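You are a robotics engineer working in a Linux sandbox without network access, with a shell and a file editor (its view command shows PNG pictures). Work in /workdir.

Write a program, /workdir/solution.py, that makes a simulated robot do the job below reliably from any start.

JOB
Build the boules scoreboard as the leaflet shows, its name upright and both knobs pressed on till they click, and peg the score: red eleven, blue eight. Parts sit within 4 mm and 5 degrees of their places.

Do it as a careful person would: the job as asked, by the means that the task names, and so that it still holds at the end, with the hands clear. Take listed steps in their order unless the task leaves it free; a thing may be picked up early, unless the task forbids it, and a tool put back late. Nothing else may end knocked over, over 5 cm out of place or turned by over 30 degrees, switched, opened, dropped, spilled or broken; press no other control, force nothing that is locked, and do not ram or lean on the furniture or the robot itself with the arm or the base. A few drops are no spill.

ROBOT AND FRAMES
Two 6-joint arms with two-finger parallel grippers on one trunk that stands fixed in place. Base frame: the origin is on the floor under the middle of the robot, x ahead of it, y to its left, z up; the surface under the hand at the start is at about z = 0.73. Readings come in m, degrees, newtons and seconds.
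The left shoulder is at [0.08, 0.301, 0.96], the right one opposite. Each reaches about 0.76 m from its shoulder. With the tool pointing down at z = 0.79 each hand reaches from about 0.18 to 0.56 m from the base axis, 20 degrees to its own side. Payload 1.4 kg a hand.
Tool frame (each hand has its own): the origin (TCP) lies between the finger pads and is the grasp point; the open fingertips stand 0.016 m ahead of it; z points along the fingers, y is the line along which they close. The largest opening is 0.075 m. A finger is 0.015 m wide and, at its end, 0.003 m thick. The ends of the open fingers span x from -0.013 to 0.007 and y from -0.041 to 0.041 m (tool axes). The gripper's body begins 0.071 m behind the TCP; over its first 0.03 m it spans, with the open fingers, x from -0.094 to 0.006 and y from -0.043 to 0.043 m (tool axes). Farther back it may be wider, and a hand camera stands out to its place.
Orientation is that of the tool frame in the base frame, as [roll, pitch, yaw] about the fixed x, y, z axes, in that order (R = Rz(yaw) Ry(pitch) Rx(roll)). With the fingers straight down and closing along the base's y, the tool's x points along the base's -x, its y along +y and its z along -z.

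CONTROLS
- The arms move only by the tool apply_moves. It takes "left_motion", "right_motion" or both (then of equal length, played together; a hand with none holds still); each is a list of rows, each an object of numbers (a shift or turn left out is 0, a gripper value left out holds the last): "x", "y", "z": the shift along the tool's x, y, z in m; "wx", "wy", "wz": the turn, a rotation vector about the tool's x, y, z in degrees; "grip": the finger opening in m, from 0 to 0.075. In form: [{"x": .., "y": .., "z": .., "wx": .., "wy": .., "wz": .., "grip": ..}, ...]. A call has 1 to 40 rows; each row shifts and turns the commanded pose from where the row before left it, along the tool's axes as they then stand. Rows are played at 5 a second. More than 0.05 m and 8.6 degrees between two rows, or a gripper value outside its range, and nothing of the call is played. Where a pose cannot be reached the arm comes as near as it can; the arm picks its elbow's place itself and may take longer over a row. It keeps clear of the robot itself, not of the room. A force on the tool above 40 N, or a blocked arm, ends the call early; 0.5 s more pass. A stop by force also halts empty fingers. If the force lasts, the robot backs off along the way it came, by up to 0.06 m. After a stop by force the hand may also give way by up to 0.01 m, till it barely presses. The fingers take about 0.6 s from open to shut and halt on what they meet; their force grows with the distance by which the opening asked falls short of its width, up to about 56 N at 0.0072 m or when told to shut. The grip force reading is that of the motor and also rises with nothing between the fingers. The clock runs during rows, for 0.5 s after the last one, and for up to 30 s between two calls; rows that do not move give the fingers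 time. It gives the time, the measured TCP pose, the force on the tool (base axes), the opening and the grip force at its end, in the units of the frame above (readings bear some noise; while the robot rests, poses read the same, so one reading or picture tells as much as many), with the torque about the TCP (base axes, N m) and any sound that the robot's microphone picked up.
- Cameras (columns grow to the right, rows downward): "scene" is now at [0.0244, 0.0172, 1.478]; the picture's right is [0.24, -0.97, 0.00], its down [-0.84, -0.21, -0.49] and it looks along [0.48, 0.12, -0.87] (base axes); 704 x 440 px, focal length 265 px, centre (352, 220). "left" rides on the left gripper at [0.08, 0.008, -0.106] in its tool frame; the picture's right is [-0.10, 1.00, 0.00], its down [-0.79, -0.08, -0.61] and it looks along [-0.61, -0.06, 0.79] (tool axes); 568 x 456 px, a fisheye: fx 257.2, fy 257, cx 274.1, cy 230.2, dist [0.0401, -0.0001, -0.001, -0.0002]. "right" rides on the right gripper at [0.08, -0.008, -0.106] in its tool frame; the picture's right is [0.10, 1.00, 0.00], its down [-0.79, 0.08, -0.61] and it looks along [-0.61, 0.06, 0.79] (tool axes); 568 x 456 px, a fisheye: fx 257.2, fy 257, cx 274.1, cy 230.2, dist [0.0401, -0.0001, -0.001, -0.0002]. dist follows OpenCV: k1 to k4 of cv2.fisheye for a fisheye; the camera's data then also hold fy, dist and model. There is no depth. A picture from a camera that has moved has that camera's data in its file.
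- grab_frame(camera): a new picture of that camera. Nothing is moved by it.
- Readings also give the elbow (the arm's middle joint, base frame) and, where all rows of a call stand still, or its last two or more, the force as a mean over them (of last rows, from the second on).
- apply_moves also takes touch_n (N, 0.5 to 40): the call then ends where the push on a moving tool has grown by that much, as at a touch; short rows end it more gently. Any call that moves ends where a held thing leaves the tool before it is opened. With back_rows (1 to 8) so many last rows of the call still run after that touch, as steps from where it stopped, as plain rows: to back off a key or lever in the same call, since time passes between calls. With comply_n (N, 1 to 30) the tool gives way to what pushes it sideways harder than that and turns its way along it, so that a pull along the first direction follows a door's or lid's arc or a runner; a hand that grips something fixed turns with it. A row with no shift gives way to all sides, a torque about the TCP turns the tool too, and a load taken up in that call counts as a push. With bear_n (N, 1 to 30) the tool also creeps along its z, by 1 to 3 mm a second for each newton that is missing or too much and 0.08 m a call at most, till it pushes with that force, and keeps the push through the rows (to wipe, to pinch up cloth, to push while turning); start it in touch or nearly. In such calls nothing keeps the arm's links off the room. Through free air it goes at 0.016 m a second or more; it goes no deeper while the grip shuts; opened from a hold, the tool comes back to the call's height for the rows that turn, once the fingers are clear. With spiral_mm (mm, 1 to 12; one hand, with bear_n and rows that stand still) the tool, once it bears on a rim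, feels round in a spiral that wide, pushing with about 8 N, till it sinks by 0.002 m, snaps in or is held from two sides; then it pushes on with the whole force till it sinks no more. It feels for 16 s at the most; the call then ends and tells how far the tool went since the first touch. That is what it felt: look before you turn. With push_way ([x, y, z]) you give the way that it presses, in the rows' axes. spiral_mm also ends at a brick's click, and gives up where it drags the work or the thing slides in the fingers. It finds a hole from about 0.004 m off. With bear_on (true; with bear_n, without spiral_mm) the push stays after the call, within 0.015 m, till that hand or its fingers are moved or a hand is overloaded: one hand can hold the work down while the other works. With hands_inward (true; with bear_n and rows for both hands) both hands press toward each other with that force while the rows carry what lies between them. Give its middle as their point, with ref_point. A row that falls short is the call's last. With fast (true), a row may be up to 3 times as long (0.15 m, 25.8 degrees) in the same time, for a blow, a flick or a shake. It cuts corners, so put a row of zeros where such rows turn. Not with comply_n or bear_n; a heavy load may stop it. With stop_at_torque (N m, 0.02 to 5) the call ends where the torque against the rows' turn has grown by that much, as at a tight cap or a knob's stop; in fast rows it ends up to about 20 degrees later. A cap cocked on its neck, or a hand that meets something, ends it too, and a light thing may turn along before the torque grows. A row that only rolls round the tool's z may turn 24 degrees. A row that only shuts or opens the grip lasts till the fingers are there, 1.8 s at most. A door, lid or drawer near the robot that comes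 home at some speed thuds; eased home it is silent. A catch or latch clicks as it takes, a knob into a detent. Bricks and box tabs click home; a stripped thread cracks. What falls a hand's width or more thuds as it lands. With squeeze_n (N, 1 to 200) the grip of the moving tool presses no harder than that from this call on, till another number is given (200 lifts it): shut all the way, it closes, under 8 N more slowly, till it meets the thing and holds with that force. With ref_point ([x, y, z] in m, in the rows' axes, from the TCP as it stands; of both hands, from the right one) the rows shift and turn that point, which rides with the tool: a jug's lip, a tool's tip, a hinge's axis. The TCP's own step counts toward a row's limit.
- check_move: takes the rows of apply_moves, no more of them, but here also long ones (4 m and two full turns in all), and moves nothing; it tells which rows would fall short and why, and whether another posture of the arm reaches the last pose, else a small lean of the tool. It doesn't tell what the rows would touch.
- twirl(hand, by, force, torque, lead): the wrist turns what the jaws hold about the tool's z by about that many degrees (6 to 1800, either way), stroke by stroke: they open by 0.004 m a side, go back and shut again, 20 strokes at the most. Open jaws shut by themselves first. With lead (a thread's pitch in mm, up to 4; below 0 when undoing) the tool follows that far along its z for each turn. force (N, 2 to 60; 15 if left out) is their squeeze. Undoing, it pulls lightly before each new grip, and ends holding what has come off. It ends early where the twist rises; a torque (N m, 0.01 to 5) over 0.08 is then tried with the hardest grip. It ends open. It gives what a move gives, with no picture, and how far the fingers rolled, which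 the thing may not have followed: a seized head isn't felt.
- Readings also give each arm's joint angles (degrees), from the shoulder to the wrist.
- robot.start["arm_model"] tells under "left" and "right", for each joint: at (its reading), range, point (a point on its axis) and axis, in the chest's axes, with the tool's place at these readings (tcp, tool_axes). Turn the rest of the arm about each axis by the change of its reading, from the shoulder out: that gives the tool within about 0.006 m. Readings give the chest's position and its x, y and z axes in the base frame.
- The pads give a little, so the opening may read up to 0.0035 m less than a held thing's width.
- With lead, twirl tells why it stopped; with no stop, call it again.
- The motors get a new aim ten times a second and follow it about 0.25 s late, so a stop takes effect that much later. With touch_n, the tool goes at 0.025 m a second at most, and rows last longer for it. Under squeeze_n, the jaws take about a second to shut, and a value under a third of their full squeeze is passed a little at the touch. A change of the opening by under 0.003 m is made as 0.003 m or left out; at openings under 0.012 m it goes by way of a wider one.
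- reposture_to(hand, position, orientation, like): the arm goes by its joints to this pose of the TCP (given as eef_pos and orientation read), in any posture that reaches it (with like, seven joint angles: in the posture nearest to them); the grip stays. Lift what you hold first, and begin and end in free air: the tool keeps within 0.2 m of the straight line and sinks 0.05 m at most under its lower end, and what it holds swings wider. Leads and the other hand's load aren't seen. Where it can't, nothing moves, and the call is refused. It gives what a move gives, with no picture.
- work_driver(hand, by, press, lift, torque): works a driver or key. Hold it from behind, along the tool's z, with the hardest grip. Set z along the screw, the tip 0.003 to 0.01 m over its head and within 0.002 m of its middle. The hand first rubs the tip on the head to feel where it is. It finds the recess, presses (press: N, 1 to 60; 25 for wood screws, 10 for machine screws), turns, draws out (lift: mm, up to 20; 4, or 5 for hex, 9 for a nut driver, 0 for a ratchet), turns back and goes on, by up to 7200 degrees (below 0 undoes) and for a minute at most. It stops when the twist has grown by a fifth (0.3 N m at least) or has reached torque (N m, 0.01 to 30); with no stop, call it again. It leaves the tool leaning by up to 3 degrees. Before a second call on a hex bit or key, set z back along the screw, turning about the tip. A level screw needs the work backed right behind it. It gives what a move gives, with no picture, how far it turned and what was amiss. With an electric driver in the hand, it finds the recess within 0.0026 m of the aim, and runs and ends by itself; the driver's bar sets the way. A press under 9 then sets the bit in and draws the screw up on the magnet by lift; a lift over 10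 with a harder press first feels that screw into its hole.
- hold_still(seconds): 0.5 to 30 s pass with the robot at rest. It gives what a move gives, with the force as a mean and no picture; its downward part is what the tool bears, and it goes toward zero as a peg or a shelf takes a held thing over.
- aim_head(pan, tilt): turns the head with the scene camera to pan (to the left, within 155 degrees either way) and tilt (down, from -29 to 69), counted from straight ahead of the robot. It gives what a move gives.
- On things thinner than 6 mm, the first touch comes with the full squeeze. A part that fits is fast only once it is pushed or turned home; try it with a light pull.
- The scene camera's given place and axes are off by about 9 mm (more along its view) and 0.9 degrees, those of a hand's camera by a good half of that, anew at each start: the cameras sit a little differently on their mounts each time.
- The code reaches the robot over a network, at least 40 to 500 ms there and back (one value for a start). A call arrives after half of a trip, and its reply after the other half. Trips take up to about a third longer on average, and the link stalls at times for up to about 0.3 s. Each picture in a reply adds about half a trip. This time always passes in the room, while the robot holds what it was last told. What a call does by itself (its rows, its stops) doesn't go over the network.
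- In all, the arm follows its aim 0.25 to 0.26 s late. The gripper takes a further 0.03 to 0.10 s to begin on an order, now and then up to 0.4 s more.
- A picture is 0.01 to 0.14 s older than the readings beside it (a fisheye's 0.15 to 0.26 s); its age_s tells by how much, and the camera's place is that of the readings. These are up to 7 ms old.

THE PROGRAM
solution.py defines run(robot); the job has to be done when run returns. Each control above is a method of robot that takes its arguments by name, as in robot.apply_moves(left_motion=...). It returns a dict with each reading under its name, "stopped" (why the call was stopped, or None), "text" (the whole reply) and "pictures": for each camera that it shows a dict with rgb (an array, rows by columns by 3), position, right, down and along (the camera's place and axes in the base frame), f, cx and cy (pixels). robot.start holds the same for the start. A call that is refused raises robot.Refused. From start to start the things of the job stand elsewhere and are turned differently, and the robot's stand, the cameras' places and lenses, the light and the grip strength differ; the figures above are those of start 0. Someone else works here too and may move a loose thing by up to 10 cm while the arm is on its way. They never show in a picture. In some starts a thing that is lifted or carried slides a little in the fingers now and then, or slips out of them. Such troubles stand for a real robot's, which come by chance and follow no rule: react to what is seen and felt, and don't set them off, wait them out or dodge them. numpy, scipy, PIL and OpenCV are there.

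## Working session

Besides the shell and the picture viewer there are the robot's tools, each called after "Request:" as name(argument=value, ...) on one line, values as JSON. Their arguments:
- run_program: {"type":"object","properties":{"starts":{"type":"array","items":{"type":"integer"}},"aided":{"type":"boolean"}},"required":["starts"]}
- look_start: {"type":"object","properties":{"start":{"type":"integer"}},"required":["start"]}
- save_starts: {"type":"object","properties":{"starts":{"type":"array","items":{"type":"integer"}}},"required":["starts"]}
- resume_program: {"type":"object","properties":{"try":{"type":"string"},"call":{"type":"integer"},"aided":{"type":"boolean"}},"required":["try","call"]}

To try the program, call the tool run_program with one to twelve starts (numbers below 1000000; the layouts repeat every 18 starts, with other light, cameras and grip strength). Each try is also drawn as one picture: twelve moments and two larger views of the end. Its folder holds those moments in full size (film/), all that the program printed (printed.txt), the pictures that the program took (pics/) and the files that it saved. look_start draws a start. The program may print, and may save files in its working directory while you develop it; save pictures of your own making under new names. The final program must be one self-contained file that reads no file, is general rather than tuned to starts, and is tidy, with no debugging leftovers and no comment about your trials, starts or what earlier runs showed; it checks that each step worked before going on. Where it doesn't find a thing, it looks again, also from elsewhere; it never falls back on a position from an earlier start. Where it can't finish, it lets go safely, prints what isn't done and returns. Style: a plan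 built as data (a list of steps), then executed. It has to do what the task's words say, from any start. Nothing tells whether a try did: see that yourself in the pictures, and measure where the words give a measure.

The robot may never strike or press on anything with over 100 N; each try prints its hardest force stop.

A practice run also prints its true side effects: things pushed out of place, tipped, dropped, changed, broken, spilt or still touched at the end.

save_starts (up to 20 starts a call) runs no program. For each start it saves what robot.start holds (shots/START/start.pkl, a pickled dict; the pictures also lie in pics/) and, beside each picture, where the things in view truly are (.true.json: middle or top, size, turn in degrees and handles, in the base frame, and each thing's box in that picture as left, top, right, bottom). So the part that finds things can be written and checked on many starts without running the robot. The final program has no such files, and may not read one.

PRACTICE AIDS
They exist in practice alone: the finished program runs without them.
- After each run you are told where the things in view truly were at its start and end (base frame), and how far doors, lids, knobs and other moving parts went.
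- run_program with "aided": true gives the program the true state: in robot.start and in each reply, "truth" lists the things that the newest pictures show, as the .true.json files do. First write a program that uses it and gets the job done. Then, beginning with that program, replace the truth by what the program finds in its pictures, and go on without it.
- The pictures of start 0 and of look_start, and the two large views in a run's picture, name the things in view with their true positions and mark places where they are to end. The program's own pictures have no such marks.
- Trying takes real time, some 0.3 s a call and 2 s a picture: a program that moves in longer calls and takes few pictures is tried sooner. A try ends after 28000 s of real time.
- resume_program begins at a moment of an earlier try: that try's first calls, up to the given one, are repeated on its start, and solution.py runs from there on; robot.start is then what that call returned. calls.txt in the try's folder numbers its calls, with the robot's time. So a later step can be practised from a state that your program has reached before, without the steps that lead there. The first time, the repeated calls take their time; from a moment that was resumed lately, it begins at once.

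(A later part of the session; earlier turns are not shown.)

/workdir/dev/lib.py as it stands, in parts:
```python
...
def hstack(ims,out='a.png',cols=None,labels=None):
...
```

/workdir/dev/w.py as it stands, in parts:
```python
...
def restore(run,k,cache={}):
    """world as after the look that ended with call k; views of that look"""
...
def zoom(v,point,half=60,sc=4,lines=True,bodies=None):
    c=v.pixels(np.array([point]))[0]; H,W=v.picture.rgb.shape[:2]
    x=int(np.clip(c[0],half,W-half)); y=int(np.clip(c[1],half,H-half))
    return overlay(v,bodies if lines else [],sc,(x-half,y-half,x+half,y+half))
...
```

```bash
cd /workdir; L=1 W=170 dev/tr 013_start12 326 600 | sed -E 's/ trim .*//; s/ (foot|rpos|bpos|hold|nbar|slat|leaf) [0-9!/]+//g'
```

```text
326 look left,right jack 61 chal 65 fkno 43 skno 73/52 speg 50
326 bring chalk
326 take chalk right grip [0 -3 47] z[0 0.77 -0.64]
328 fingers 28.0 -> 27.6 force 0
331 look right jack 73 chal 48 fkno 30 skno 46
332 se1 [-1.7 -2.8 -0.7] deg 0.33
334 look right jack 66 chal 36 skno 56
337 se3 [0.8 1.6 1.2] deg 0.29
338 gl [-1.9 -0.6 -0.3] deg 0.5 
339 gl [-0.8 -0.4 -0.5] deg 0.4 
340 fingers 0.0 -> 11.2 force 12
341 gl [-0.6 0.3 -0.7] deg 0.2 
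343 look right jack 71 chal 33 skno 37 
343 insert 
344 observe left   
349 look left,right chal 21!/74 fkno 58 skno 43 fpeg 72 chalk off [1.38 -3 35.34] rot [1.58 -0.01 0.06
350 se1 [-2 0.4 0.4] deg 0.33
353 look left,right chal 20/68 fkno 57 skno 47 fpeg 72 chalk off [-0.5 -0.8 24.31] rot [1.9 0.62 0.2]
356 se3 [-0.8 -1.8 -5] deg 0.34
356 enter 
357 gl [-0.1 -0.3 0.6] deg 0.0 tip [0.2 -0.3 14.6] rot [0 0 -0]
358 stir 1.0N r2 tip [0 0.4 13.6] rot [-0.1 0 -0.2]
359 stir 1.0N r2 tip [0.5 -2.2 13.3] rot [-0.1 -0.1 -0.1]
360 stir 1.5N r3 tip [-0.4 -0.4 13.8] rot [-0.1 0 0.1]
361 stir 2.0N r4 tip [0.5 -0.9 12.2] rot [0 0.1 -0.1]
362 gl [1.8 1.6 7] deg 0.8 tip [-0.7 3 11.4] rot [0.7 0.3 -0.1]
363 stir 1.5N r1 tip [-0.2 0 12.9] rot [-0.2 0 0]
364 stir 2.0N r1 tip [0.9 -0.3 12.5] rot [-0.1 0 -0.1]
365 stir 2.5N r1 tip [0.5 -1.1 11.4] rot [-0.1 0.1 -0.1]
366 gl [1.6 1.2 9.1] deg 0.9 tip [-0.5 2.6 11.5] rot [0.8 0.3 -0.1]
367 stir 1.5N r1 tip [2.1 -0.4 11.3] rot [0.2 0 -0]
368 stir 2.0N r1 tip [3.1 0.6 10.6] rot [0.3 -0.1 -0.2]
369 stir 2.5N r1 tip [3.7 -0.5 8.6] rot [0.2 -0.2 -0.3]
370 gl [3.6 0.6 10.7] deg 1.3 tip [1.1 4.4 7.7] rot [1.2 0.3 -0.3]
371 stir 1.5N r1 tip [3.4 -2.5 5.4] rot [-0.3 -0.2 -0]
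372 gl [2.7 0.2 8] deg 0.7 tip [1 3 5] rot [0.7 0.1 -0.2]
373 stir 1.5N r1 tip [2.1 -1.2 3.1] rot [0 -0.2 -0.1]
374 gl [2.1 0.7 7] deg 0.9 tip [0.3 2.8 4] rot [0.8 0.1 -0.1]
375 stir 1.5N r1 tip [2.8 -0.6 2.7] rot [0.1 -0.1 -0.2]
376 gl [2 0 5.6] deg 0.7 tip [0.9 2.3 2.6] rot [0.7 0.1 -0.1]
377 stir 1.5N r1 tip [5.4 -11.4 -12.4] rot [-2.1 -0.7 0.1]
380 look left,right chal 14 fkno 47 skno 49 fpeg 72 chalk off [4.7 -11.27 -12.33] rot [-2.03 -0.78 0.21]
381 relax tip [4.4 -11 -12.1] rot [-1.9 -0.7 0.3]
381 release right
382 fingers 27.0 -> 27.2 force 0
383 gl [-1.3 -4.9 -4.3] deg 0.6 
386 look left,right chal 10/14 fkno 48 skno 49 fpeg 73
386 bring jack
386 take jack right grip [0 0 8] z[0 0 -1]
389 fingers 46.0 -> 46.2 force 0
392 look right jack 74
395 se3 [1.4 -1.6 1.3] deg 0.44
397 look right jack 81
400 se3 [-3 0.1 -0.9] deg 0.26
401 gl [1.2 0.3 1.1] deg 0.4 
402 gl [0.2 0.5 0.2] deg 0.2 
403 fingers 0.0 -> 28.7 force 22
404 gl [0 -0.1 -3.5] deg 0.2 
406 look right jack 82 
406 insert 
407 observe left   
411 look left,right jack 80/59 chal 18/20 skno 22 fpeg 69 speg 60 jack off [4.75 -7.27 23.69] rot [0.03 -0.
414 se3 [-1 -0.5 0.5] deg 0.20
417 look left,right jack 61/60 chal 11 skno 31 fpeg 69 speg 64 jack off [1.03 -1.88 13.18] rot [0.69 -0.01 
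419 se2 [-0.9 0 0.2] deg 0.15
419 enter 
420 gl [-0.1 0.7 1] deg 0.4 tip [-0.8 0.3 3] rot [0.1 0.3 0.1]
421 stir 0.8N r2 tip [-0.4 -1.9 0.7] rot [-0.6 0.1 0.3]
424 look left,right jack 49/54 chal 10 skno 27 fpeg 64 speg 70 jack off [1.72 2.53 -0.04] rot [-0.64 0.15 0
425 relax tip [1.5 2.7 -0.5] rot [-0.2 0.5 0.1]
425 release right
426 fingers 44.7 -> 44.6 force 0
427 gl [-1 -4.1 -3.1] deg 0.5 
430 look left,right jack 74/64 chal 4/19 skno 25 fpeg 64 speg 68
430 bring first peg
430 take first peg right grip [-5 -6 -1] z[0.5 0.87 0]
432 fingers 49.5 -> 49.8 force 0
435 look right jack 84 chal 17 fpeg 69 speg 62
437 se2 [-1.6 -2.4 -0.9] deg 0.40
439 look right jack 73 chal 20 fpeg 70 speg 56
440 se1 [0.5 -0.6 -0.3] deg 0.17
441 gl [0.4 -0.2 1] deg 0.1 
442 fingers 0.0 -> 33.1 force 32
443 gl [0 -0.5 -0.3] deg 0.2 
445 look right jack 81 chal 19 fpeg 78 speg 65 
445 put right 
448 look right jack 58 fpeg 84 speg 63 
450 se2 [-0.2 -2 -0.9] deg 0.19
451 gl [0 0.1 0.9] deg 0.3 
452 relax 
452 release right
453 fingers 49.1 -> 49.0 force 0
454 gl [-3.6 -3.4 -3.6] deg 0.6 
456 look right jack 58 fpeg 64 speg 65
456 take first peg left grip [0 9 -18] z[0 -0.71 0.71]
458 fingers 30.0 -> 30.2 force 0
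462 look left fpeg 59 speg 60
463 se1 [-0.9 2.9 -2.3] deg 0.67
465 look left fpeg 43 speg 58
468 se3 [-0.1 -2.2 -0.3] deg 0.23
469 gl [-1.3 1 0.3] deg 0.1 
470 gl [0.1 0.1 -0.2] deg 0.2 
471 fingers 0.0 -> 12.7 force 36
472 gl [0 0.4 -2.1] deg 0.0 
474 look left fpeg 63 speg 59 
474 insert 
476 observe right   
481 look left,right jack 81/60 chal 18/25 fkno 65 skno 45 fpeg 54/68 first peg off [-0.4 -39.3 0.29] rot [-
482 se1 [0.4 0.5 -1.3] deg 0.28
485 look left,right jack 79/61 chal 11/15 fkno 67 skno 45 fpeg 58/65 first peg off [-0.23 -23.57 -1.26] rot
487 se2 [-0.3 0.1 0.5] deg 0.08
487 enter 
488 gl [0.1 0.5 -0.1] deg 0.3 tip [-0.5 0.2 -13.6] rot [-0.1 -0.2 0.2]
489 stir 0.7N r2 tip [-1.5 0 -10.9] rot [0.2 -0.3 0.4]
490 gl [-0.2 0.3 0.1] deg 0.2 tip [-0.4 -0.1 -0.8] rot [0 -0.1 0.2]
493 look left,right jack 83/70 chal 19/19 fkno 59 skno 52 fpeg 55/42 first peg off [0.61 -2.61 -0.23] rot [
494 relax tip [0.5 0.7 -2.2] rot [0.8 0.4 0.9]
494 release left
495 fingers 28.7 -> 28.7 force 0
496 gl [2.1 1.9 -1] deg 0.4 
499 look left,right jack 83/68 chal 13/16 fkno 70 skno 51 fpeg 61/54
499 bring second peg
499 take second peg right grip [0 9 -10] z[0 -0.98 0.17]
501 fingers 30.0 -> 30.0 force 0
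504 look right speg 65
506 se2 [-1.9 -1.6 0.2] deg 0.20
508 look right jack 49 fpeg 36 speg 58
510 se2 [1 0.7 0.3] deg 0.15
511 gl [-0.6 0.4 0.7] deg 0.1 
512 fingers 0.0 -> 12.9 force 33
513 gl [-1.2 -0.7 -0.3] deg 0.3 
515 look right jack 46 fpeg 32 speg 72 
515 put right 
518 look right chal 26 speg 77 
520 se2 [-0.2 -0.2 -0] deg 0.14
521 gl [-0.3 -0.8 1.7] deg 0.2 
522 relax 
522 release right
523 fingers 28.9 -> 28.9 force 0
524 gl [-1.4 -2.4 -1] deg 0.1 
526 look right chal 26 speg 70
526 take second peg right grip [0 9 -18] z[0 -0.71 0.71]
527 fingers 30.0 -> 28.9 force 0
530 look right chal 16 skno 48 speg 53
532 se2 [-0.9 -1.4 -1.5] deg 0.25
534 look right chal 10 skno 50 speg 62
535 se1 [-0.1 -0.3 -1.1] deg 0.13
536 gl [0.6 -1 1.3] deg 0.2 
537 gl [1.9 1.7 1.1] deg 0.6 
538 gl [0.1 -0.1 0.2] deg 0.4 
539 fingers 0.0 -> 12.7 force 33
540 gl [-1.1 -1.4 -2.7] deg 0.2 
542 look right jack 74 chal 9 skno 54 speg 50 
542 insert 
543 observe left   
548 look left,right jack 77 chal 20/13 fkno 44 skno 55 fpeg 71/55 speg 80/24 second peg off [-0.43 
550 se2 [0.9 -2.4 -1.4] deg 0.53
553 look left,right jack 71 chal 17/12 fkno 43 skno 57 fpeg 71/54 speg 72/27 second peg off [3.14 -
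556 se3 [-1.8 -1.1 -2.7] deg 0.19
556 enter 
557 gl [0.3 -0.9 3.5] deg 0.3 tip [1 -3.6 -14.2] rot [0.3 0.2 0]
558 stir 0.7N r2 tip [1.4 -5.5 -12.1] rot [0.7 0 0.3]
559 gl [-3 -2.2 -0.4] deg 0.4 tip [0.3 0.5 -8.1] rot [-0.2 -0.3 0]
560 gl [-1.3 -2.9 -0.2] deg 0.4 tip [1.9 0.4 0.4] rot [-0.4 -0.1 -0]
563 look left,right jack 79 chal 16/13 fkno 38 skno 57 fpeg 64/64 speg 58/34 second peg off [1.19 -
564 relax tip [1.6 0.2 -2.1] rot [0.3 0.2 0]
564 release right
565 fingers 28.7 -> 28.9 force 0
566 gl [-1.9 -3.7 -3] deg 1.0 
569 look left,right jack 67 chal 14/11 fkno 44 skno 60 fpeg 75/51 speg 61/61
```

```bash
cd /workdir; grep -n 'bring' runs/013_start2/trace.txt runs/013_start9/trace.txt runs/013_start16/trace.txt | cut -c1-150
```

```text
runs/013_start2/trace.txt:17:  16   46  154  bring foot
runs/013_start2/trace.txt:40:  46  146  263  bring red post
runs/013_start2/trace.txt:92: 119  311  503  bring blue post
runs/013_start2/trace.txt:124: 162  429  699  bring slate
runs/013_start2/trace.txt:178: 232  643 1014  bring name bar
runs/013_start2/trace.txt:248: 315  884 1374  bring first knob
runs/013_start2/trace.txt:257: 324  917 1398   ! bring Trouble('first knob has moved')
runs/013_start2/trace.txt:258: 324  917 1398  bring first knob
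runs/013_start2/trace.txt:337: 425 1253 1966   ! bring Trouble("first knob won't go in")
runs/013_start9/trace.txt:17:  16   46  159  bring foot
runs/013_start9/trace.txt:42:  44  146  272  bring red post
runs/013_start9/trace.txt:72:  86  261  452  bring blue post
runs/013_start9/trace.txt:122: 151  473  827  bring slate
runs/013_start9/trace.txt:163: 202  601 1021  bring name bar
runs/013_start9/trace.txt:194: 247  718 1162  bring first knob
runs/013_start9/trace.txt:235: 294  841 1350  bring second knob
runs/013_start9/trace.txt:388: 461 1433 2651   ! bring Trouble('stopped in row 3 (right hand): the arm was blocked; the commanded pose is now the meas
runs/013_start16/trace.txt:17:  16   45  154  bring foot
runs/013_start16/trace.txt:40:  46  140  258  bring red post
runs/013_start16/trace.txt:70:  88  242  424  bring blue post
runs/013_start16/trace.txt:120: 155  398  661  bring slate
runs/013_start16/trace.txt:178: 230  616  990  bring name bar
runs/013_start16/trace.txt:215: 276  717 1125  bring first knob
runs/013_start16/trace.txt:249: 321  814 1259  bring second knob
runs/013_start16/trace.txt:289: 367  915 1414  bring chalk
runs/013_start16/trace.txt:335: 427 1074 1729  bring jack
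runs/013_start16/trace.txt:365: 471 1196 1905  bring first peg
runs/013_start16/trace.txt:394: 510 1286 2029  bring second peg
```

```bash
cd /workdir/dev; cat > /tmp/v.py <<'EOF'
from w import *
run=sys.argv[1]; name=sys.argv[2]; half=int(sys.argv[3]); ks=[int(a) for a in sys.argv[4:]]
rows=[]
for k in ks:
    w,V=restore(run,k)
    b=w.things[name]
    ims=[zoom(v,b.centre,half,150/half,lines) for v in V for lines in (False,True)]
    ims=[cv2.resize(i,(300,300)) for i in ims]
    while len(ims)<4: ims.append(np.zeros((300,300,3),np.uint8))
    cv2.putText(ims[0],str(k),(3,14),0,0.5,(255,0,255),1)
    rows.append(np.hstack(ims))
Image.fromarray(np.vstack(rows)).save('/workdir/pics/a.png')
EOF
cp /tmp/v.py v.py; python v.py 013_start12 chalk 70 343 353 380 386
```

```text
(no output)
```

View /workdir/pics/a.png

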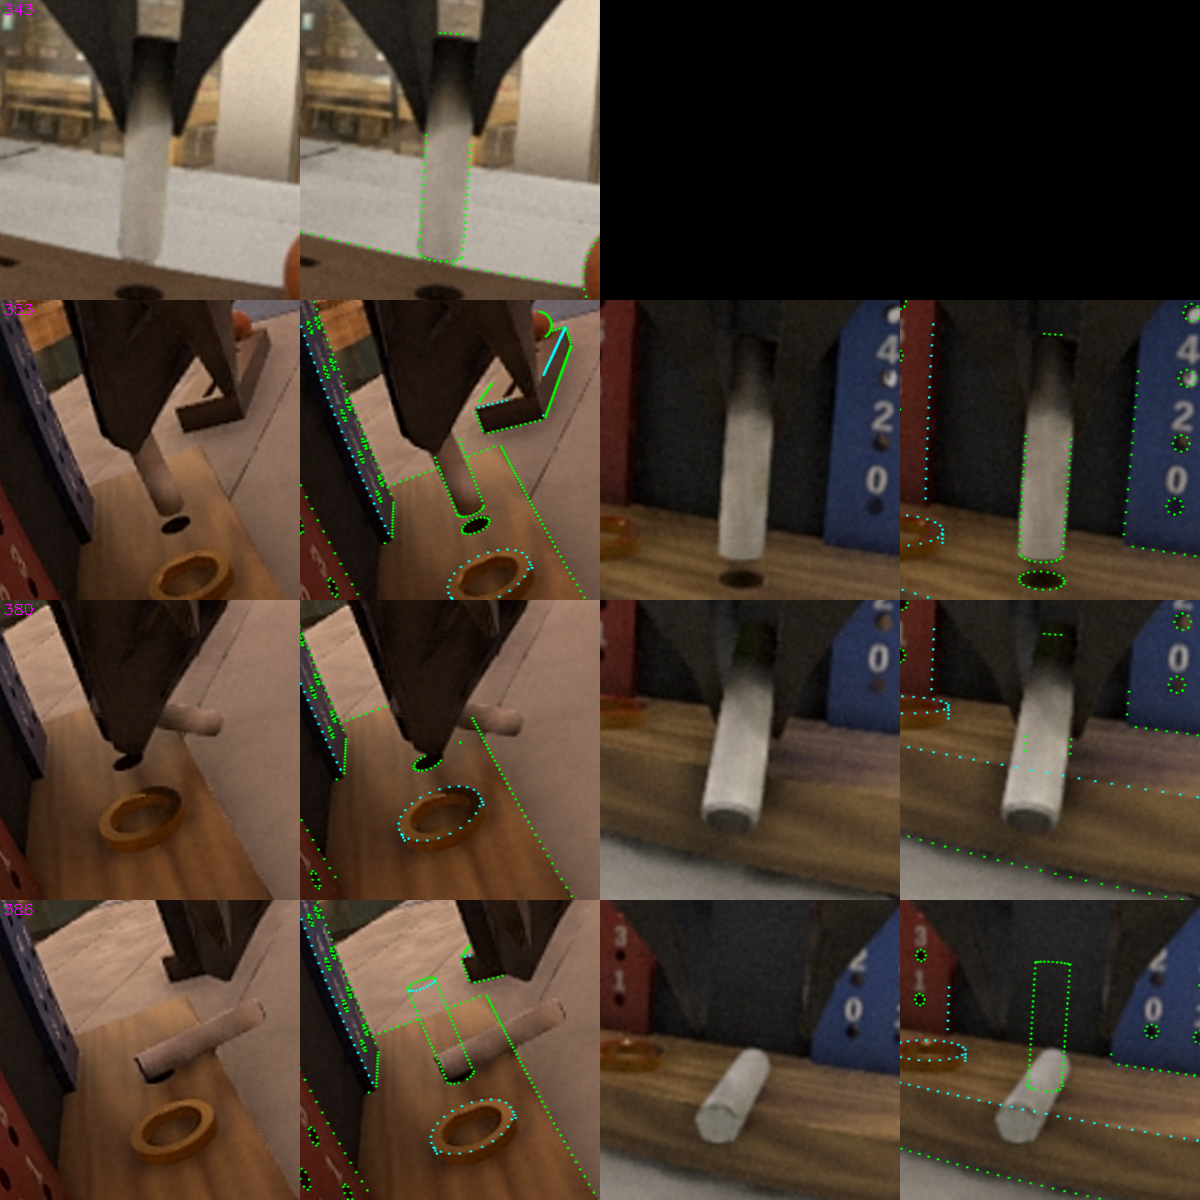

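```bash
cd /workdir; L=1 W=170 dev/tr 013_start16 367 428 | sed -E 's/ trim .*//; s/ (foot|rpos|bpos|hold|nbar|slat|leaf|fkno|skno|fpeg|speg|jack) [0-9!/]+//g'; cd dev; python v.py 013_start16 chalk 70 392 398 420 427
```

```text
367 search first peg True [345.16 -72.64]
367 look left,right chal 66
367 bring chalk
367 take chalk right grip [0 -3 46] z[0 0.87 -0.5]
370 fingers 28.0 -> 28.1 force 0
373 look right chal 57
374 se1 [-1.9 0.5 -0.9] deg 0.26
376 search foot False 
376 look right chal 49
377 se1 [-0.9 1 -0.5] deg 0.40
378 gl [1.3 -0.1 1.1] deg 0.5 
379 gl [1.2 -1.4 0.1] deg 0.4 
380 gl [-0.9 -0.2 -1] deg 0.3 
381 gl [-1 0.1 -1.3] deg 0.3 
382 fingers 0.0 -> 11.3 force 8
383 gl [0.2 0 0.1] deg 0.1 
385 look right chal 56 
385 insert 
387 observe left   
391 look left,right chal 74/66 chalk off [-0.18 0 35.32] rot [-0.52 -1.09 0.19]
392 se1 [-0.3 0.6 -0.2] deg 0.13
395 look left,right chal 80/65 chalk off [0.72 -1.64 23.18] rot [0.23 0.06 0.13]
398 se3 [1.1 -0.1 1.4] deg 0.10
398 enter 
399 gl [2.6 2 6.8] deg 1.2 tip [-4.1 0.7 20.9] rot [0 1.2 -0.1]
400 stir 1.0N r2 tip [1.1 1.4 20.2] rot [0.1 -0.4 -0.2]
401 stir 1.5N r3 tip [1.6 1.2 20.2] rot [-0.1 -0.4 -0.2]
402 stir 2.0N r4 tip [1.4 2.3 20.7] rot [0.2 -0.2 -0.4]
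403 stir 2.5N r5 tip [0.1 1 20.4] rot [0 0.1 -0.2]
403 withdraw 
403 observe left   
407 look left,right chal 35/58 chalk off [0.1 0.78 20.9] rot [-0.29 -0.03 -0.13]
408 se1 [-0.4 0 -0.5] deg 0.18
411 look left,right chal 28/59 chalk off [-0.03 -0.47 23.66] rot [-0.17 -0.09 0.14]
412 se1 [0.6 -0.6 0] deg 0.29
412 enter 
413 gl [1.9 1.2 4.8] deg 0.8 tip [-2.7 0.8 18.9] rot [0.2 0.8 -0.1]
414 stir 1.0N r2 tip [-1.5 0.3 18.7] rot [0 0.2 0]
415 stir 1.5N r3 tip [1.1 -2.6 14.2] rot [-0.7 -0.4 0.6]
416 stir 1.0N r2 tip [1.1 -1.7 10.8] rot [-0.5 -0.3 0.4]
417 gl [-0.7 1.4 1.3] deg 0.3 tip [-0.6 -1.6 1.6] rot [-0.2 0.1 0.2]
418 gl [-0.2 1.3 4.4] deg 0.4 tip [-1 -1 1.4] rot [0 0.1 0.4]
421 look left,right chal 18/64 chalk off [0.42 -4.26 7.3] rot [3.44 3.42 0.53]
422 relax tip [0.1 -5.5 7.8] rot [3.4 3.4 0.6]
422 release right
423 fingers 27.3 -> 27.4 force 0
424 gl [-1.2 0.8 -2.2] deg 0.6 
427 look left,right chal 31!/81
427 bring jack
427 take jack right grip [0 0 8] z[0 0 -1]
```

View /workdir/pics/a.png

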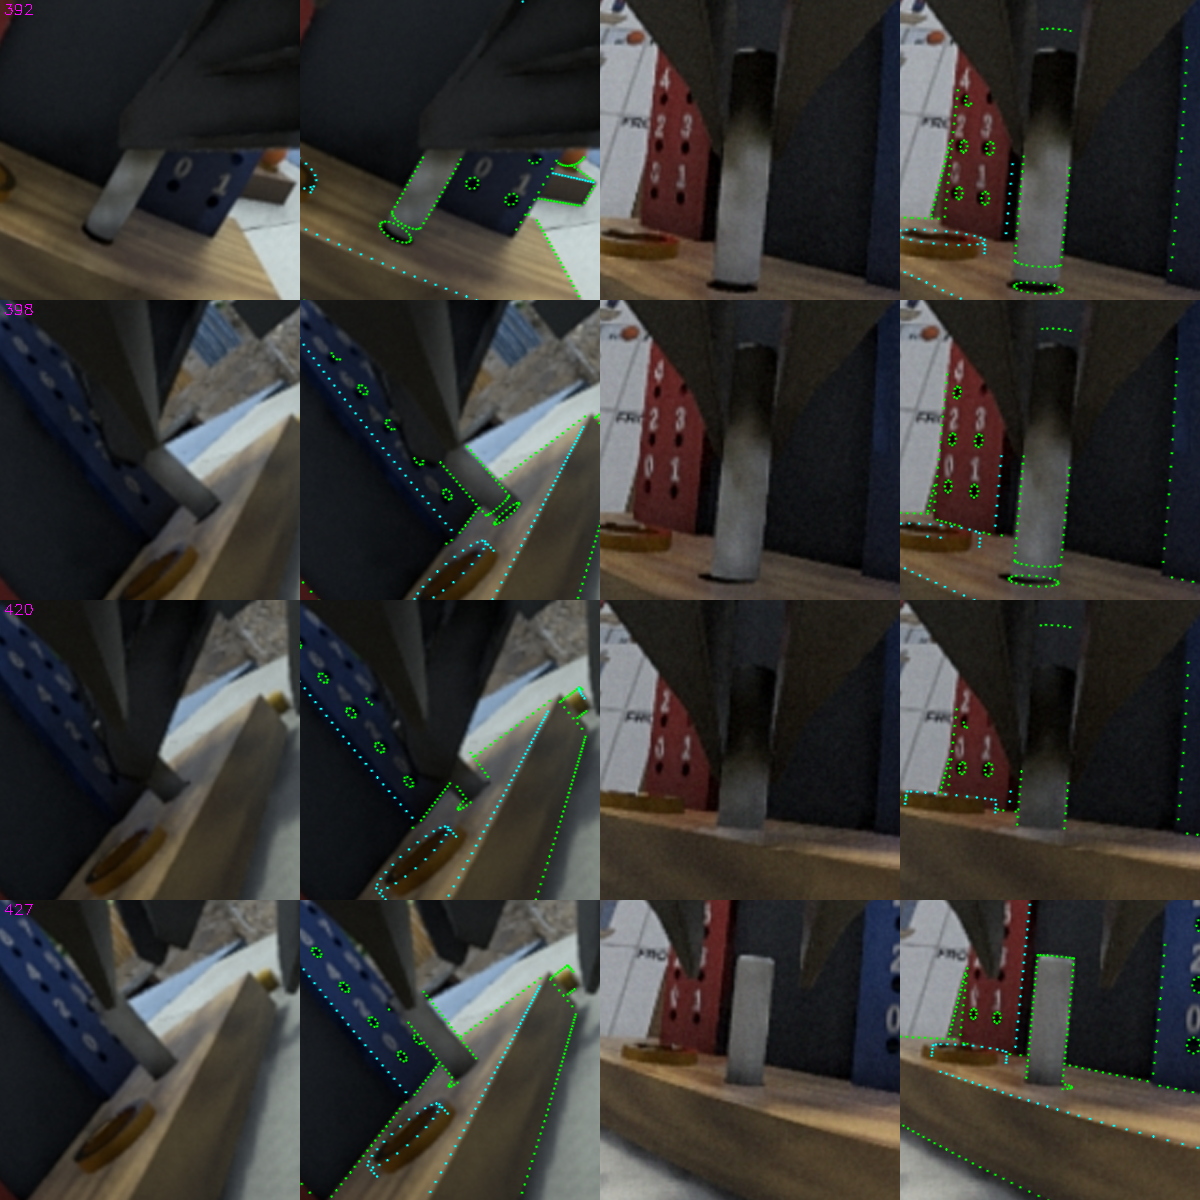

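```bash
cd /workdir; L=1 W=190 dev/tr 013_start2 315 428 | sed -E 's/ trim .*//; s/ (foot|hold|leaf|skno|fpeg|speg|jack|chal) [0-9!/]+//g' | head -64
```

```text
315 search first knob True [528.43 67.1]
315 look left,right rpos 87 bpos 63/86 nbar 78/72 fkno 39/13
315 bring first knob
315 take first knob left grip [0 -6 20] z[0 0.98 -0.17]
318 fingers 46.0 -> 46.2 force 0
321 search first knob False 
321 look left rpos 78 bpos 94 fkno 18
322 se1 [2.2 1.8 -0.1] deg 0.27
324 search first knob True [531.96 60.81]
324 look left rpos 79 bpos 93 fkno 49
324 ! take Trouble('first knob has moved')
324 ! bring Trouble('first knob has moved')
324 bring first knob
324 take first knob right grip [0 -6 18] z[0 0.98 0.17]
327 fingers 46.0 -> 45.9 force 0
331 search second knob True [420.17 -30.19]
331 look right rpos 54 fkno 45
332 se1 [-2.9 1.3 2.2] deg 0.15
334 look right rpos 56 fkno 43
337 se3 [1.1 -0.8 0.5] deg 0.27
338 gl [-1.7 -2.5 -0.1] deg 0.4 
339 gl [-1.6 -2.4 -0.7] deg 1.0 
340 gl [0.2 -0.4 1.1] deg 0.1 
341 fingers 0.0 -> 28.6 force 58
342 gl [-0.8 0.2 -5.3] deg 0.3 
344 search second knob True [418.85 -19.32]
344 look right rpos 69 fkno 30 
344 insert 
346 observe left   
350 look left,right rpos 72/71! nbar 84/71 slat 88 fkno 29/33 first knob off [1.27 -1.38 27.54] rot [-1.99 -0.18 0.6]
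353 se3 [-0.2 0.3 2.2] deg 0.28
356 look left,right rpos 78/75 nbar 88/72 slat 90 fkno 17/39 first knob off [-0.63 -3.84 21.1] rot [-0.16 0.61 0.43]
359 se3 [0.5 -1.8 -2] deg 0.25
359 enter 
360 gl [0.8 -1.6 4.7] deg 0.5 tip [0 1.8 12.7] rot [-0.1 0.5 -0.2]
361 stir 1.5N r2 tip [0.5 1.2 6.8] rot [0 -0.9 0.1]
362 gl [0.1 -0.6 6.3] deg 0.6 tip [0 0.6 6.9] rot [0.1 0.6 0]
363 stir 2.2N r1 tip [-0.3 -0.8 6.8] rot [0 0.1 0.3]
364 stir 3.0N r1 tip [0.2 -1 6.7] rot [0 0.4 0.3]
365 stir 3.8N r1 tip [0.7 -1.1 6.1] rot [0.1 0.3 0.3]
365 withdraw 
366 gl [0.2 1 0.4] deg 0.5 tip [-0.8 -0.9 18.5] rot [-0.1 0.5 0.1]
366 observe left   
370 look left,right rpos 83/84 bpos 80 nbar 78/63 slat 84 fkno 33/22 first knob off [-0.46 -0.23 18.64] rot [-0.09 0.31 0.3]
370 se0 [0.3 0.3 0.6] deg 0.44
373 look left,right rpos 84/82 bpos 81 nbar 81/69 slat 87 fkno 26/22 first knob off [-0.39 -0.05 18.83] rot [-0.05 0.34 0.38]
376 se3 [-0.1 -0.6 -0.2] deg 0.27
376 enter 
377 gl [-1.1 1.6 2.9] deg 0.5 tip [0 -1.9 10.9] rot [0.1 0.4 0.2]
378 stir 1.5N r2 tip [0.9 -2.2 6.6] rot [0.2 -0.2 0.4]
379 gl [-1.1 0.9 6.1] deg 0.4 tip [0.4 -1.4 6] rot [0.1 0.4 0.1]
380 stir 2.2N r1 tip [0.3 -1.6 6.2] rot [-0.2 0.2 -0]
381 stir 3.0N r1 tip [-0.2 -1.7 6.3] rot [-0.1 0.1 0.1]
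382 stir 3.8N r1 tip [0.9 -1.5 6.2] rot [0.2 0.1 0.2]
382 withdraw 
383 gl [-1.2 0.9 -5.7] deg 0.5 tip [0.7 -1.4 12.5] rot [0.1 -0.5 0.1]
384 gl [0 1.2 -5.3] deg 0.7 tip [-0.4 -1 19.1] rot [0.2 -0.7 0]
384 observe left   
388 look left,right rpos 88/85 nbar 82/72 slat 88 fkno 25/54 first knob off [-0.32 -0.06 20.54] rot [-0.65 2.78 0.18]
389 se1 [-0.2 -0.8 -2.1] deg 0.12
392 look left,right rpos 87/89 nbar 83/76 slat 86 fkno 51/62 first knob off [1.24 4.01 15.22] rot [7.09 -2.26 0.06]
395 se3 [-0.8 1.9 3.6] deg 0.36
395 enter 
396 gl [-1.2 1.1 1.2] deg 0.2 tip [0.5 -1.5 9.2] rot [0 0.2 0.2]
```

```bash
cd /workdir; L=1 W=190 dev/tr 013_start9 294 470 | sed -E 's/ trim .*//; s/ (foot|hold|leaf|fpeg|speg|jack|chal) [0-9!/]+//g' | awk 'NR<50 || NR>135'
```

```text
294 look left,right rpos 89 bpos 87 nbar 78/38 fkno 58/67 skno 75
294 bring second knob
294 take second knob right grip [0 -2 20] z[0 0.77 -0.64]
297 fingers 46.0 -> 44.3 force 0
301 search second knob False 
301 look right bpos 57 skno 23
302 se1 [-1.1 0.5 -0.1] deg 0.60
304 search second knob False 
304 look right bpos 67 skno 18
307 se3 [-0.5 -0.3 -0.2] deg 0.20
308 gl [0.5 -1.4 0.7] deg 0.4 
309 gl [-1.2 0.7 -0.6] deg 0.3 
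310 gl [0 0.4 0.7] deg 0.3 
311 fingers 0.0 -> 28.4 force 50
312 gl [0.6 -0.2 0.7] deg 0.3 
314 look right bpos 68 skno 34 second knob off [100.14 23.73 -171.17] rot [-67.66 47.79 -6.46]
314 insert 
317 observe left   
322 look left,right bpos 91/57 nbar 81/68 fkno 56 skno 23/58 second knob off [-6.78 -3.84 30.69] rot [0.17 -15.12 0.44]
324 se2 [0.1 -1.5 -1] deg 0.46
327 look left,right bpos 90/73 nbar 82/85 fkno 59/30 skno 25/40 second knob off [1.36 0.45 16.23] rot [0.1 -0.35 0.02]
328 se1 [0.2 -1.2 0.1] deg 0.21
328 enter 
329 gl [1.4 -0.4 2.3] deg 0.2 tip [-0.8 1.2 10.3] rot [0.1 0.1 -0.1]
330 stir 1.5N r2 tip [2.3 -0.5 6.5] rot [-0.1 -1.3 0.1]
331 gl [2 1.3 7.5] deg 1.1 tip [-2.7 0.3 7.1] rot [0 1.1 -0.1]
332 stir 2.2N r3 tip [0.3 0.3 6] rot [0 -0.2 -0.3]
333 gl [3.1 1.6 8.9] deg 1.2 tip [-3.6 1 7.2] rot [0.6 1.1 -0.1]
334 stir 2.2N r3 tip [0.6 -0.2 6] rot [0 -0.8 -0]
335 gl [2.5 1.6 9.1] deg 1.2 tip [-3.2 0.4 7.5] rot [0.2 1.1 -0]
336 stir 2.2N r3 tip [1.5 -0.2 6] rot [-0.2 -0.4 -0]
337 gl [2.3 1 8.9] deg 1.2 tip [-2.7 0.8 7.3] rot [0.3 1.2 -0]
338 stir 2.2N r3 tip [1.7 -0.3 5.9] rot [-0.1 -0.4 -0]
339 gl [2.2 0.9 9.5] deg 1.4 tip [-2.6 0.9 7.4] rot [0.4 1.3 -0.1]
340 stir 2.2N r3 tip [0.4 0 6.2] rot [0.1 -0.4 0.1]
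341 gl [2.6 1.3 8.6] deg 1.5 tip [-3.3 0.8 7.5] rot [0.4 1.4 0.1]
342 stir 2.2N r3 tip [1.4 0.2 6.2] rot [0.1 -0.6 -0.2]
343 gl [3 1.7 9.2] deg 1.3 tip [-3.8 0.6 8.2] rot [0.2 1.3 0.2]
344 stir 2.2N r3 tip [1.5 0.4 6.1] rot [0 -1.1 -0]
345 gl [2.8 1.5 9.2] deg 1.2 tip [-3.4 0.7 7.7] rot [0.3 1.2 -0.1]
346 stir 2.2N r3 tip [1.5 -0.1 6.3] rot [0 -0.4 0]
347 gl [2.4 1.6 8.6] deg 0.7 tip [-3 0.3 7.6] rot [0.1 0.7 0]
348 stir 2.2N r3 tip [0.6 0.8 6.3] rot [-0.1 -0.9 0]
349 gl [3.5 1.4 8.9] deg 1.0 tip [-3.8 1.2 8.2] rot [0.2 1 0.1]
350 stir 2.2N r3 tip [1 0.1 6.5] rot [-0.2 -0.9 0.1]
351 gl [3.8 1.4 8.8] deg 1.4 tip [-4.2 1.4 8.6] rot [0.2 1.4 -0]
352 stir 2.2N r3 tip [0.8 0 6.2] rot [0 -0.5 0.1]
353 gl [3 1.5 8.9] deg 1.0 tip [-3.5 0.8 7.8] rot [0.3 0.9 0.2]
354 stir 2.2N r3 tip [0.1 -0.1 6.2] rot [-0.2 -0.7 0.2]
439 observe left   
443 look left,right rpos 76 bpos 32/76 nbar 79/81 fkno 57/35 skno 15/55 second knob off [6.45 -0.71 14.21] rot [-2.44 -4.38 0.42]
444 se1 [1.1 -0.2 1.9] deg 0.26
447 look left,right rpos 82 bpos 34/63 nbar 80/84 fkno 58/21 skno 20/27 second knob off [-0.58 -1.52 20.01] rot [0.5 0.37 -0.17]
450 se3 [1.8 -0.2 0.8] deg 0.24
450 enter 
451 gl [0.6 0.2 0.5] deg 0.2 tip [-0.7 0.3 8.5] rot [0.1 0.1 -0.1]
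452 stir 1.5N r2 tip [0.8 0.8 6.6] rot [-0.1 -0.1 -0.3]
453 gl [2.7 1.4 7.4] deg 1.3 tip [-3.4 0.7 7.4] rot [0.2 1.3 -0]
454 stir 2.2N r3 tip [4.5 0.6 -0.4] rot [-0.1 -2 -0.3]
457 look left,right rpos 76 bpos 74/10 nbar 79/68 fkno 32! skno 46/46 second knob off [4.14 3.04 -0.25] rot [-1.91 -0.88 -4.95]
457 press 
458 push tip [4.3 1.4 -0.9] rot [-0.1 -0.7 -1.4] F [-2.5, -2.7, 7.7] lead [0 2.3 1.9 5.1 -0.5 -0.5]
459 push tip [4.3 0.8 -1.7] rot [-0.2 -0.8 -1.1] F [-2.9, -2.4, 11.3] lead [0 2.9 2.8 8.6 0.1 -0.4]
460 push tip [6.1 1 -4.9] rot [-0.5 -1.4 -1.1] F [-2.2, -1.4, 13.0] lead [0.3 3.5 3.7 11.8 0.6 -0.4]
461 REPLY stopped in row 3 (right hand): the arm was blocked; the commanded pose is now the measured one ['stops so far: 1', 'stopped in row 3 (right hand): the arm was blocked; the commande
461 ! play Trouble('stopped in row 3 (right hand): the arm was blocked; the commanded pose is now the measured one')
461 ! press Trouble('stopped in row 3 (right hand): the arm was blocked; the commanded pose is now the measured one')
461 ! insert Trouble('stopped in row 3 (right hand): the arm was blocked; the commanded pose is now the measured one')
461 ! bring Trouble('stopped in row 3 (right hand): the arm was blocked; the commanded pose is now the measured one')
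```

```bash
cd /workdir; for a in "013_start12 258 278" "013_start12 305 326" "013_start16 305 321" "013_start16 350 367" "013_start9 276 294"; do echo == $a; L=1 W=150 dev/tr $a | sed -E 's/ trim .*//; s/ (foot|hold|leaf|fpeg|speg|jack|chal|rpos|bpos|nbar|slat) [0-9!/]+//g; s/ lead .*//' | grep -v ' se[0-9]\|fingers\|release\|search'; done; cd dev; python v.py 013_start9 "second knob" 50 304 314 327 457
```

```text
== 013_start12 258 278
259 enter 
260 gl [0 -0.5 0.8] deg 0.2 tip [0.5 -0.3 8.8] rot [-0.1 -0.2 0.1]
261 stir 1.5N r2 tip [0 -0.1 5.8] rot [-0.5 0.2 0.2]
262 gl [0.7 0.1 4.7] deg 0.4 tip [0.3 0.8 2] rot [0.2 -0.2 0.2]
263 gl [1.3 -0.3 4.4] deg 0.6 tip [1.1 1.2 1.4] rot [0.5 -0.3 -0.1]
266 look left,right fkno 41/33 first knob off [0.75 1.15 1.44] rot [0.54 -0.25 
266 press 
267 push tip [-0.2 0.3 1] rot [0.2 0 0] F [-0.1, -0.1, 5.4]
268 push tip [-0.4 -0.3 0.5] rot [0.1 0 -0] F [-1.8, 0.7, 6.6]
269 push tip [-0.4 -0.4 0.1] rot [0.1 0.1 -0.1] F [0.2, 0.4, 10.7]
270 push tip [-0.5 -0.9 -0.9] rot [-0.1 0.1 -0] F [-2.5, 0.4, 12.4]
271 push tip [-0.7 -1.1 -1.4] rot [-0.2 0.1 -0] F [0.4, -0.3, 16.3]
272 REPLY None ['heard: snap']
272 push tip [-1.8 -1.6 -2.5] rot [-0.5 0.5 0] F [-3.1, -0.1, 17.1]
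273 relax tip [-0.9 0.9 0.4] rot [0.1 0.2 0.1]
275 gl [1.4 1.2 -4.9] deg 0.5 
278 look left,right fkno 45/35 skno 45
278 bring second knob
278 take second knob left grip [0 -2 20] z[0 0.5 -0.87]
== 013_start12 305 326
306 look left,right fkno 43 skno 55/47 second knob off [0.66 -1.32
309 enter 
310 gl [-0.4 -0.5 0.8] deg 0.2 tip [0.3 -0.6 8.8] rot [-0.1 0 -0.1]
311 stir 1.5N r2 tip [-0.5 -2.2 4] rot [-0.6 0.4 0.1]
312 gl [0.8 0.1 3.7] deg 0.3 tip [0.3 0.8 0.7] rot [0.1 -0.1 0.2]
315 look left,right fkno 39 skno 41/28 second knob off [0.38 0.56 
315 press 
316 push tip [-0.4 -0.2 -0.9] rot [0.2 -0.1 0.2] F [5.4, -1.5, 7.8]
317 push tip [-0.6 -0.8 -1.5] rot [0 0.1 0.2] F [1.8, -0.4, 8.5]
318 push tip [-1.6 -1 -2.4] rot [-0.1 0.3 0.2] F [-4.5, 0.7, 8.0]
319 push tip [-2.2 -1.5 -3.4] rot [-0.3 0.5 0.2] F [-1.8, 0.2, 11.5]
320 REPLY None ['heard: snap']
320 push tip [-2.7 -1.6 -4.7] rot [-0.4 0.7 0.2] F [2.0, -1.1, 16.0]
321 relax tip [-0.2 0.2 -0.7] rot [-0.1 -0.1 -0.1]
323 gl [2.5 0.5 -3.7] deg 0.4 
326 look left,right fkno 43 skno 73/52
326 bring chalk
326 take chalk right grip [0 -3 47] z[0 0.77 -0.64]
== 013_start16 305 321
305 gl [0.7 -0.3 0.5] deg 0.1 tip [-0.2 0.8 8.5] rot [0.1 0 0]
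306 stir 1.5N r2 tip [-0.6 -3.3 1.5] rot [-0.9 -0.4 -0.1]
307 gl [1.9 -0.1 4.7] deg 0.8 tip [-1.1 1.8 1.7] rot [0.7 -0.2 0.2]
310 look left,right fkno 54/63 first knob off [-0.7 1.99 0.91] rot [-0.7 -0.43 0.09]
310 press 
311 push tip [0.2 -0.5 -1.2] rot [-0.4 -0.4 0] F [3.7, -2.1, 7.1]
312 push tip [0.3 -1 -2.4] rot [-0.4 -0.4 0.1] F [3.3, -1.2, 9.7]
313 push tip [1 -2.3 -4.2] rot [-0.6 -0.6 0] F [2.2, -0.3, 12.4]
314 push tip [1.4 -4.1 -5.6] rot [-1.2 -0.7 0] F [-1.5, -0.3, 11.7]
315 REPLY None ['heard: snap']
315 push tip [1.8 -6 -7.4] rot [-1.6 -0.8 -0.1] F [-1.3, 2.1, 14.7]
316 relax tip [0.1 -2.5 -1] rot [-0.4 -0.2 -0.1]
318 gl [2.2 -2.1 -1.6] deg 0.4 
321 look left,right fkno 52/70
321 bring second knob
321 take second knob right grip [0 -2 20] z[0 0.5 -0.87]
== 013_start16 350 367
350 stir 1.5N r2 tip [1.1 -0.4 2.4] rot [-0.3 -0.7 -0.2]
351 gl [2 1.5 5.5] deg 0.9 tip [-2.7 0.6 2.5] rot [0.2 0.9 -0.1]
352 stir 2.2N r1 tip [0.7 -0.4 2.4] rot [0 -0.1 -0.1]
355 look left,right fkno 26 skno 39/53 second knob off [0.6 -0.28 2] 
355 press 
356 push tip [0.5 -1.1 0.4] rot [-0.1 -0.3 0.1] F [-0.2, -0.6, 5.2]
357 push tip [0.6 -1.8 -0.2] rot [-0.1 -0.4 0.2] F [2.7, 1.9, 9.5]
358 push tip [1.2 -1.9 -1.8] rot [-0.1 -0.4 0.2] F [-3.9, -3.4, 8.1]
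359 push tip [1.6 -2.2 -2.5] rot [-0.3 -0.5 0.1] F [0.1, 0.3, 13.7]
360 push tip [2.6 -2.4 -3.9] rot [-0.3 -0.9 0.1] F [-5.0, -2.5, 13.9]
361 REPLY None ['heard: snap']
361 push tip [2.8 -2.7 -5.2] rot [-0.4 -1.1 0.1] F [0.1, -0.2, 18.0]
362 relax tip [-0.4 -2.3 -0.3] rot [0.1 -0.2 -0.1]
364 gl [-0.8 0.2 -2.7] deg 0.5 
367 look left,right fkno 84 skno 70/57
367 bring chalk
367 take chalk right grip [0 -3 46] z[0 0.87 -0.5]
== 013_start9 276 294
276 enter 
277 gl [0.1 1.4 2.3] deg 0.5 tip [-1.2 -1 10.3] rot [0 0.5 0.1]
278 stir 1.5N r2 tip [2.9 -1 6.3] rot [0 -0.6 -0.2]
279 gl [-0.2 0.6 3] deg 0.2 tip [-0.3 -0.6 1.8] rot [0.1 0.2 -0]
280 gl [0 0.7 4.2] deg 0.3 tip [-0.5 -0.5 1.2] rot [0.1 0.3 -0.1]
283 look left,right fkno 48/59 skno 77 first knob off [-0.81 -0.77 1.24] rot [0.3 0.4
283 press 
284 push tip [1 -0.7 0.9] rot [0.2 -0.1 0.1] F [1.1, 0.7, 5.1]
285 push tip [1.2 -1.3 -0.3] rot [0.1 -0.3 0.1] F [3.2, 2.0, 10.1]
286 push tip [1.8 -1.4 -1] rot [0.1 -0.5 0] F [1.3, 2.3, 12.2]
287 push tip [2.9 -1.4 -2.2] rot [0 -0.8 0.1] F [2.3, 2.1, 14.5]
288 REPLY None ['heard: snap']
288 push tip [3.2 -1.7 -4.9] rot [0 -0.8 0.2] F [1.6, 1.6, 16.2]
289 relax tip [-0.1 -1.2 -0.4] rot [0.2 0.1 0.1]
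291 gl [0.2 1.3 -1.5] deg 0.4 
294 look left,right fkno 58/67 skno 75
294 bring second knob
294 take second knob right grip [0 -2 20] z[0 0.77 -0.64]
```

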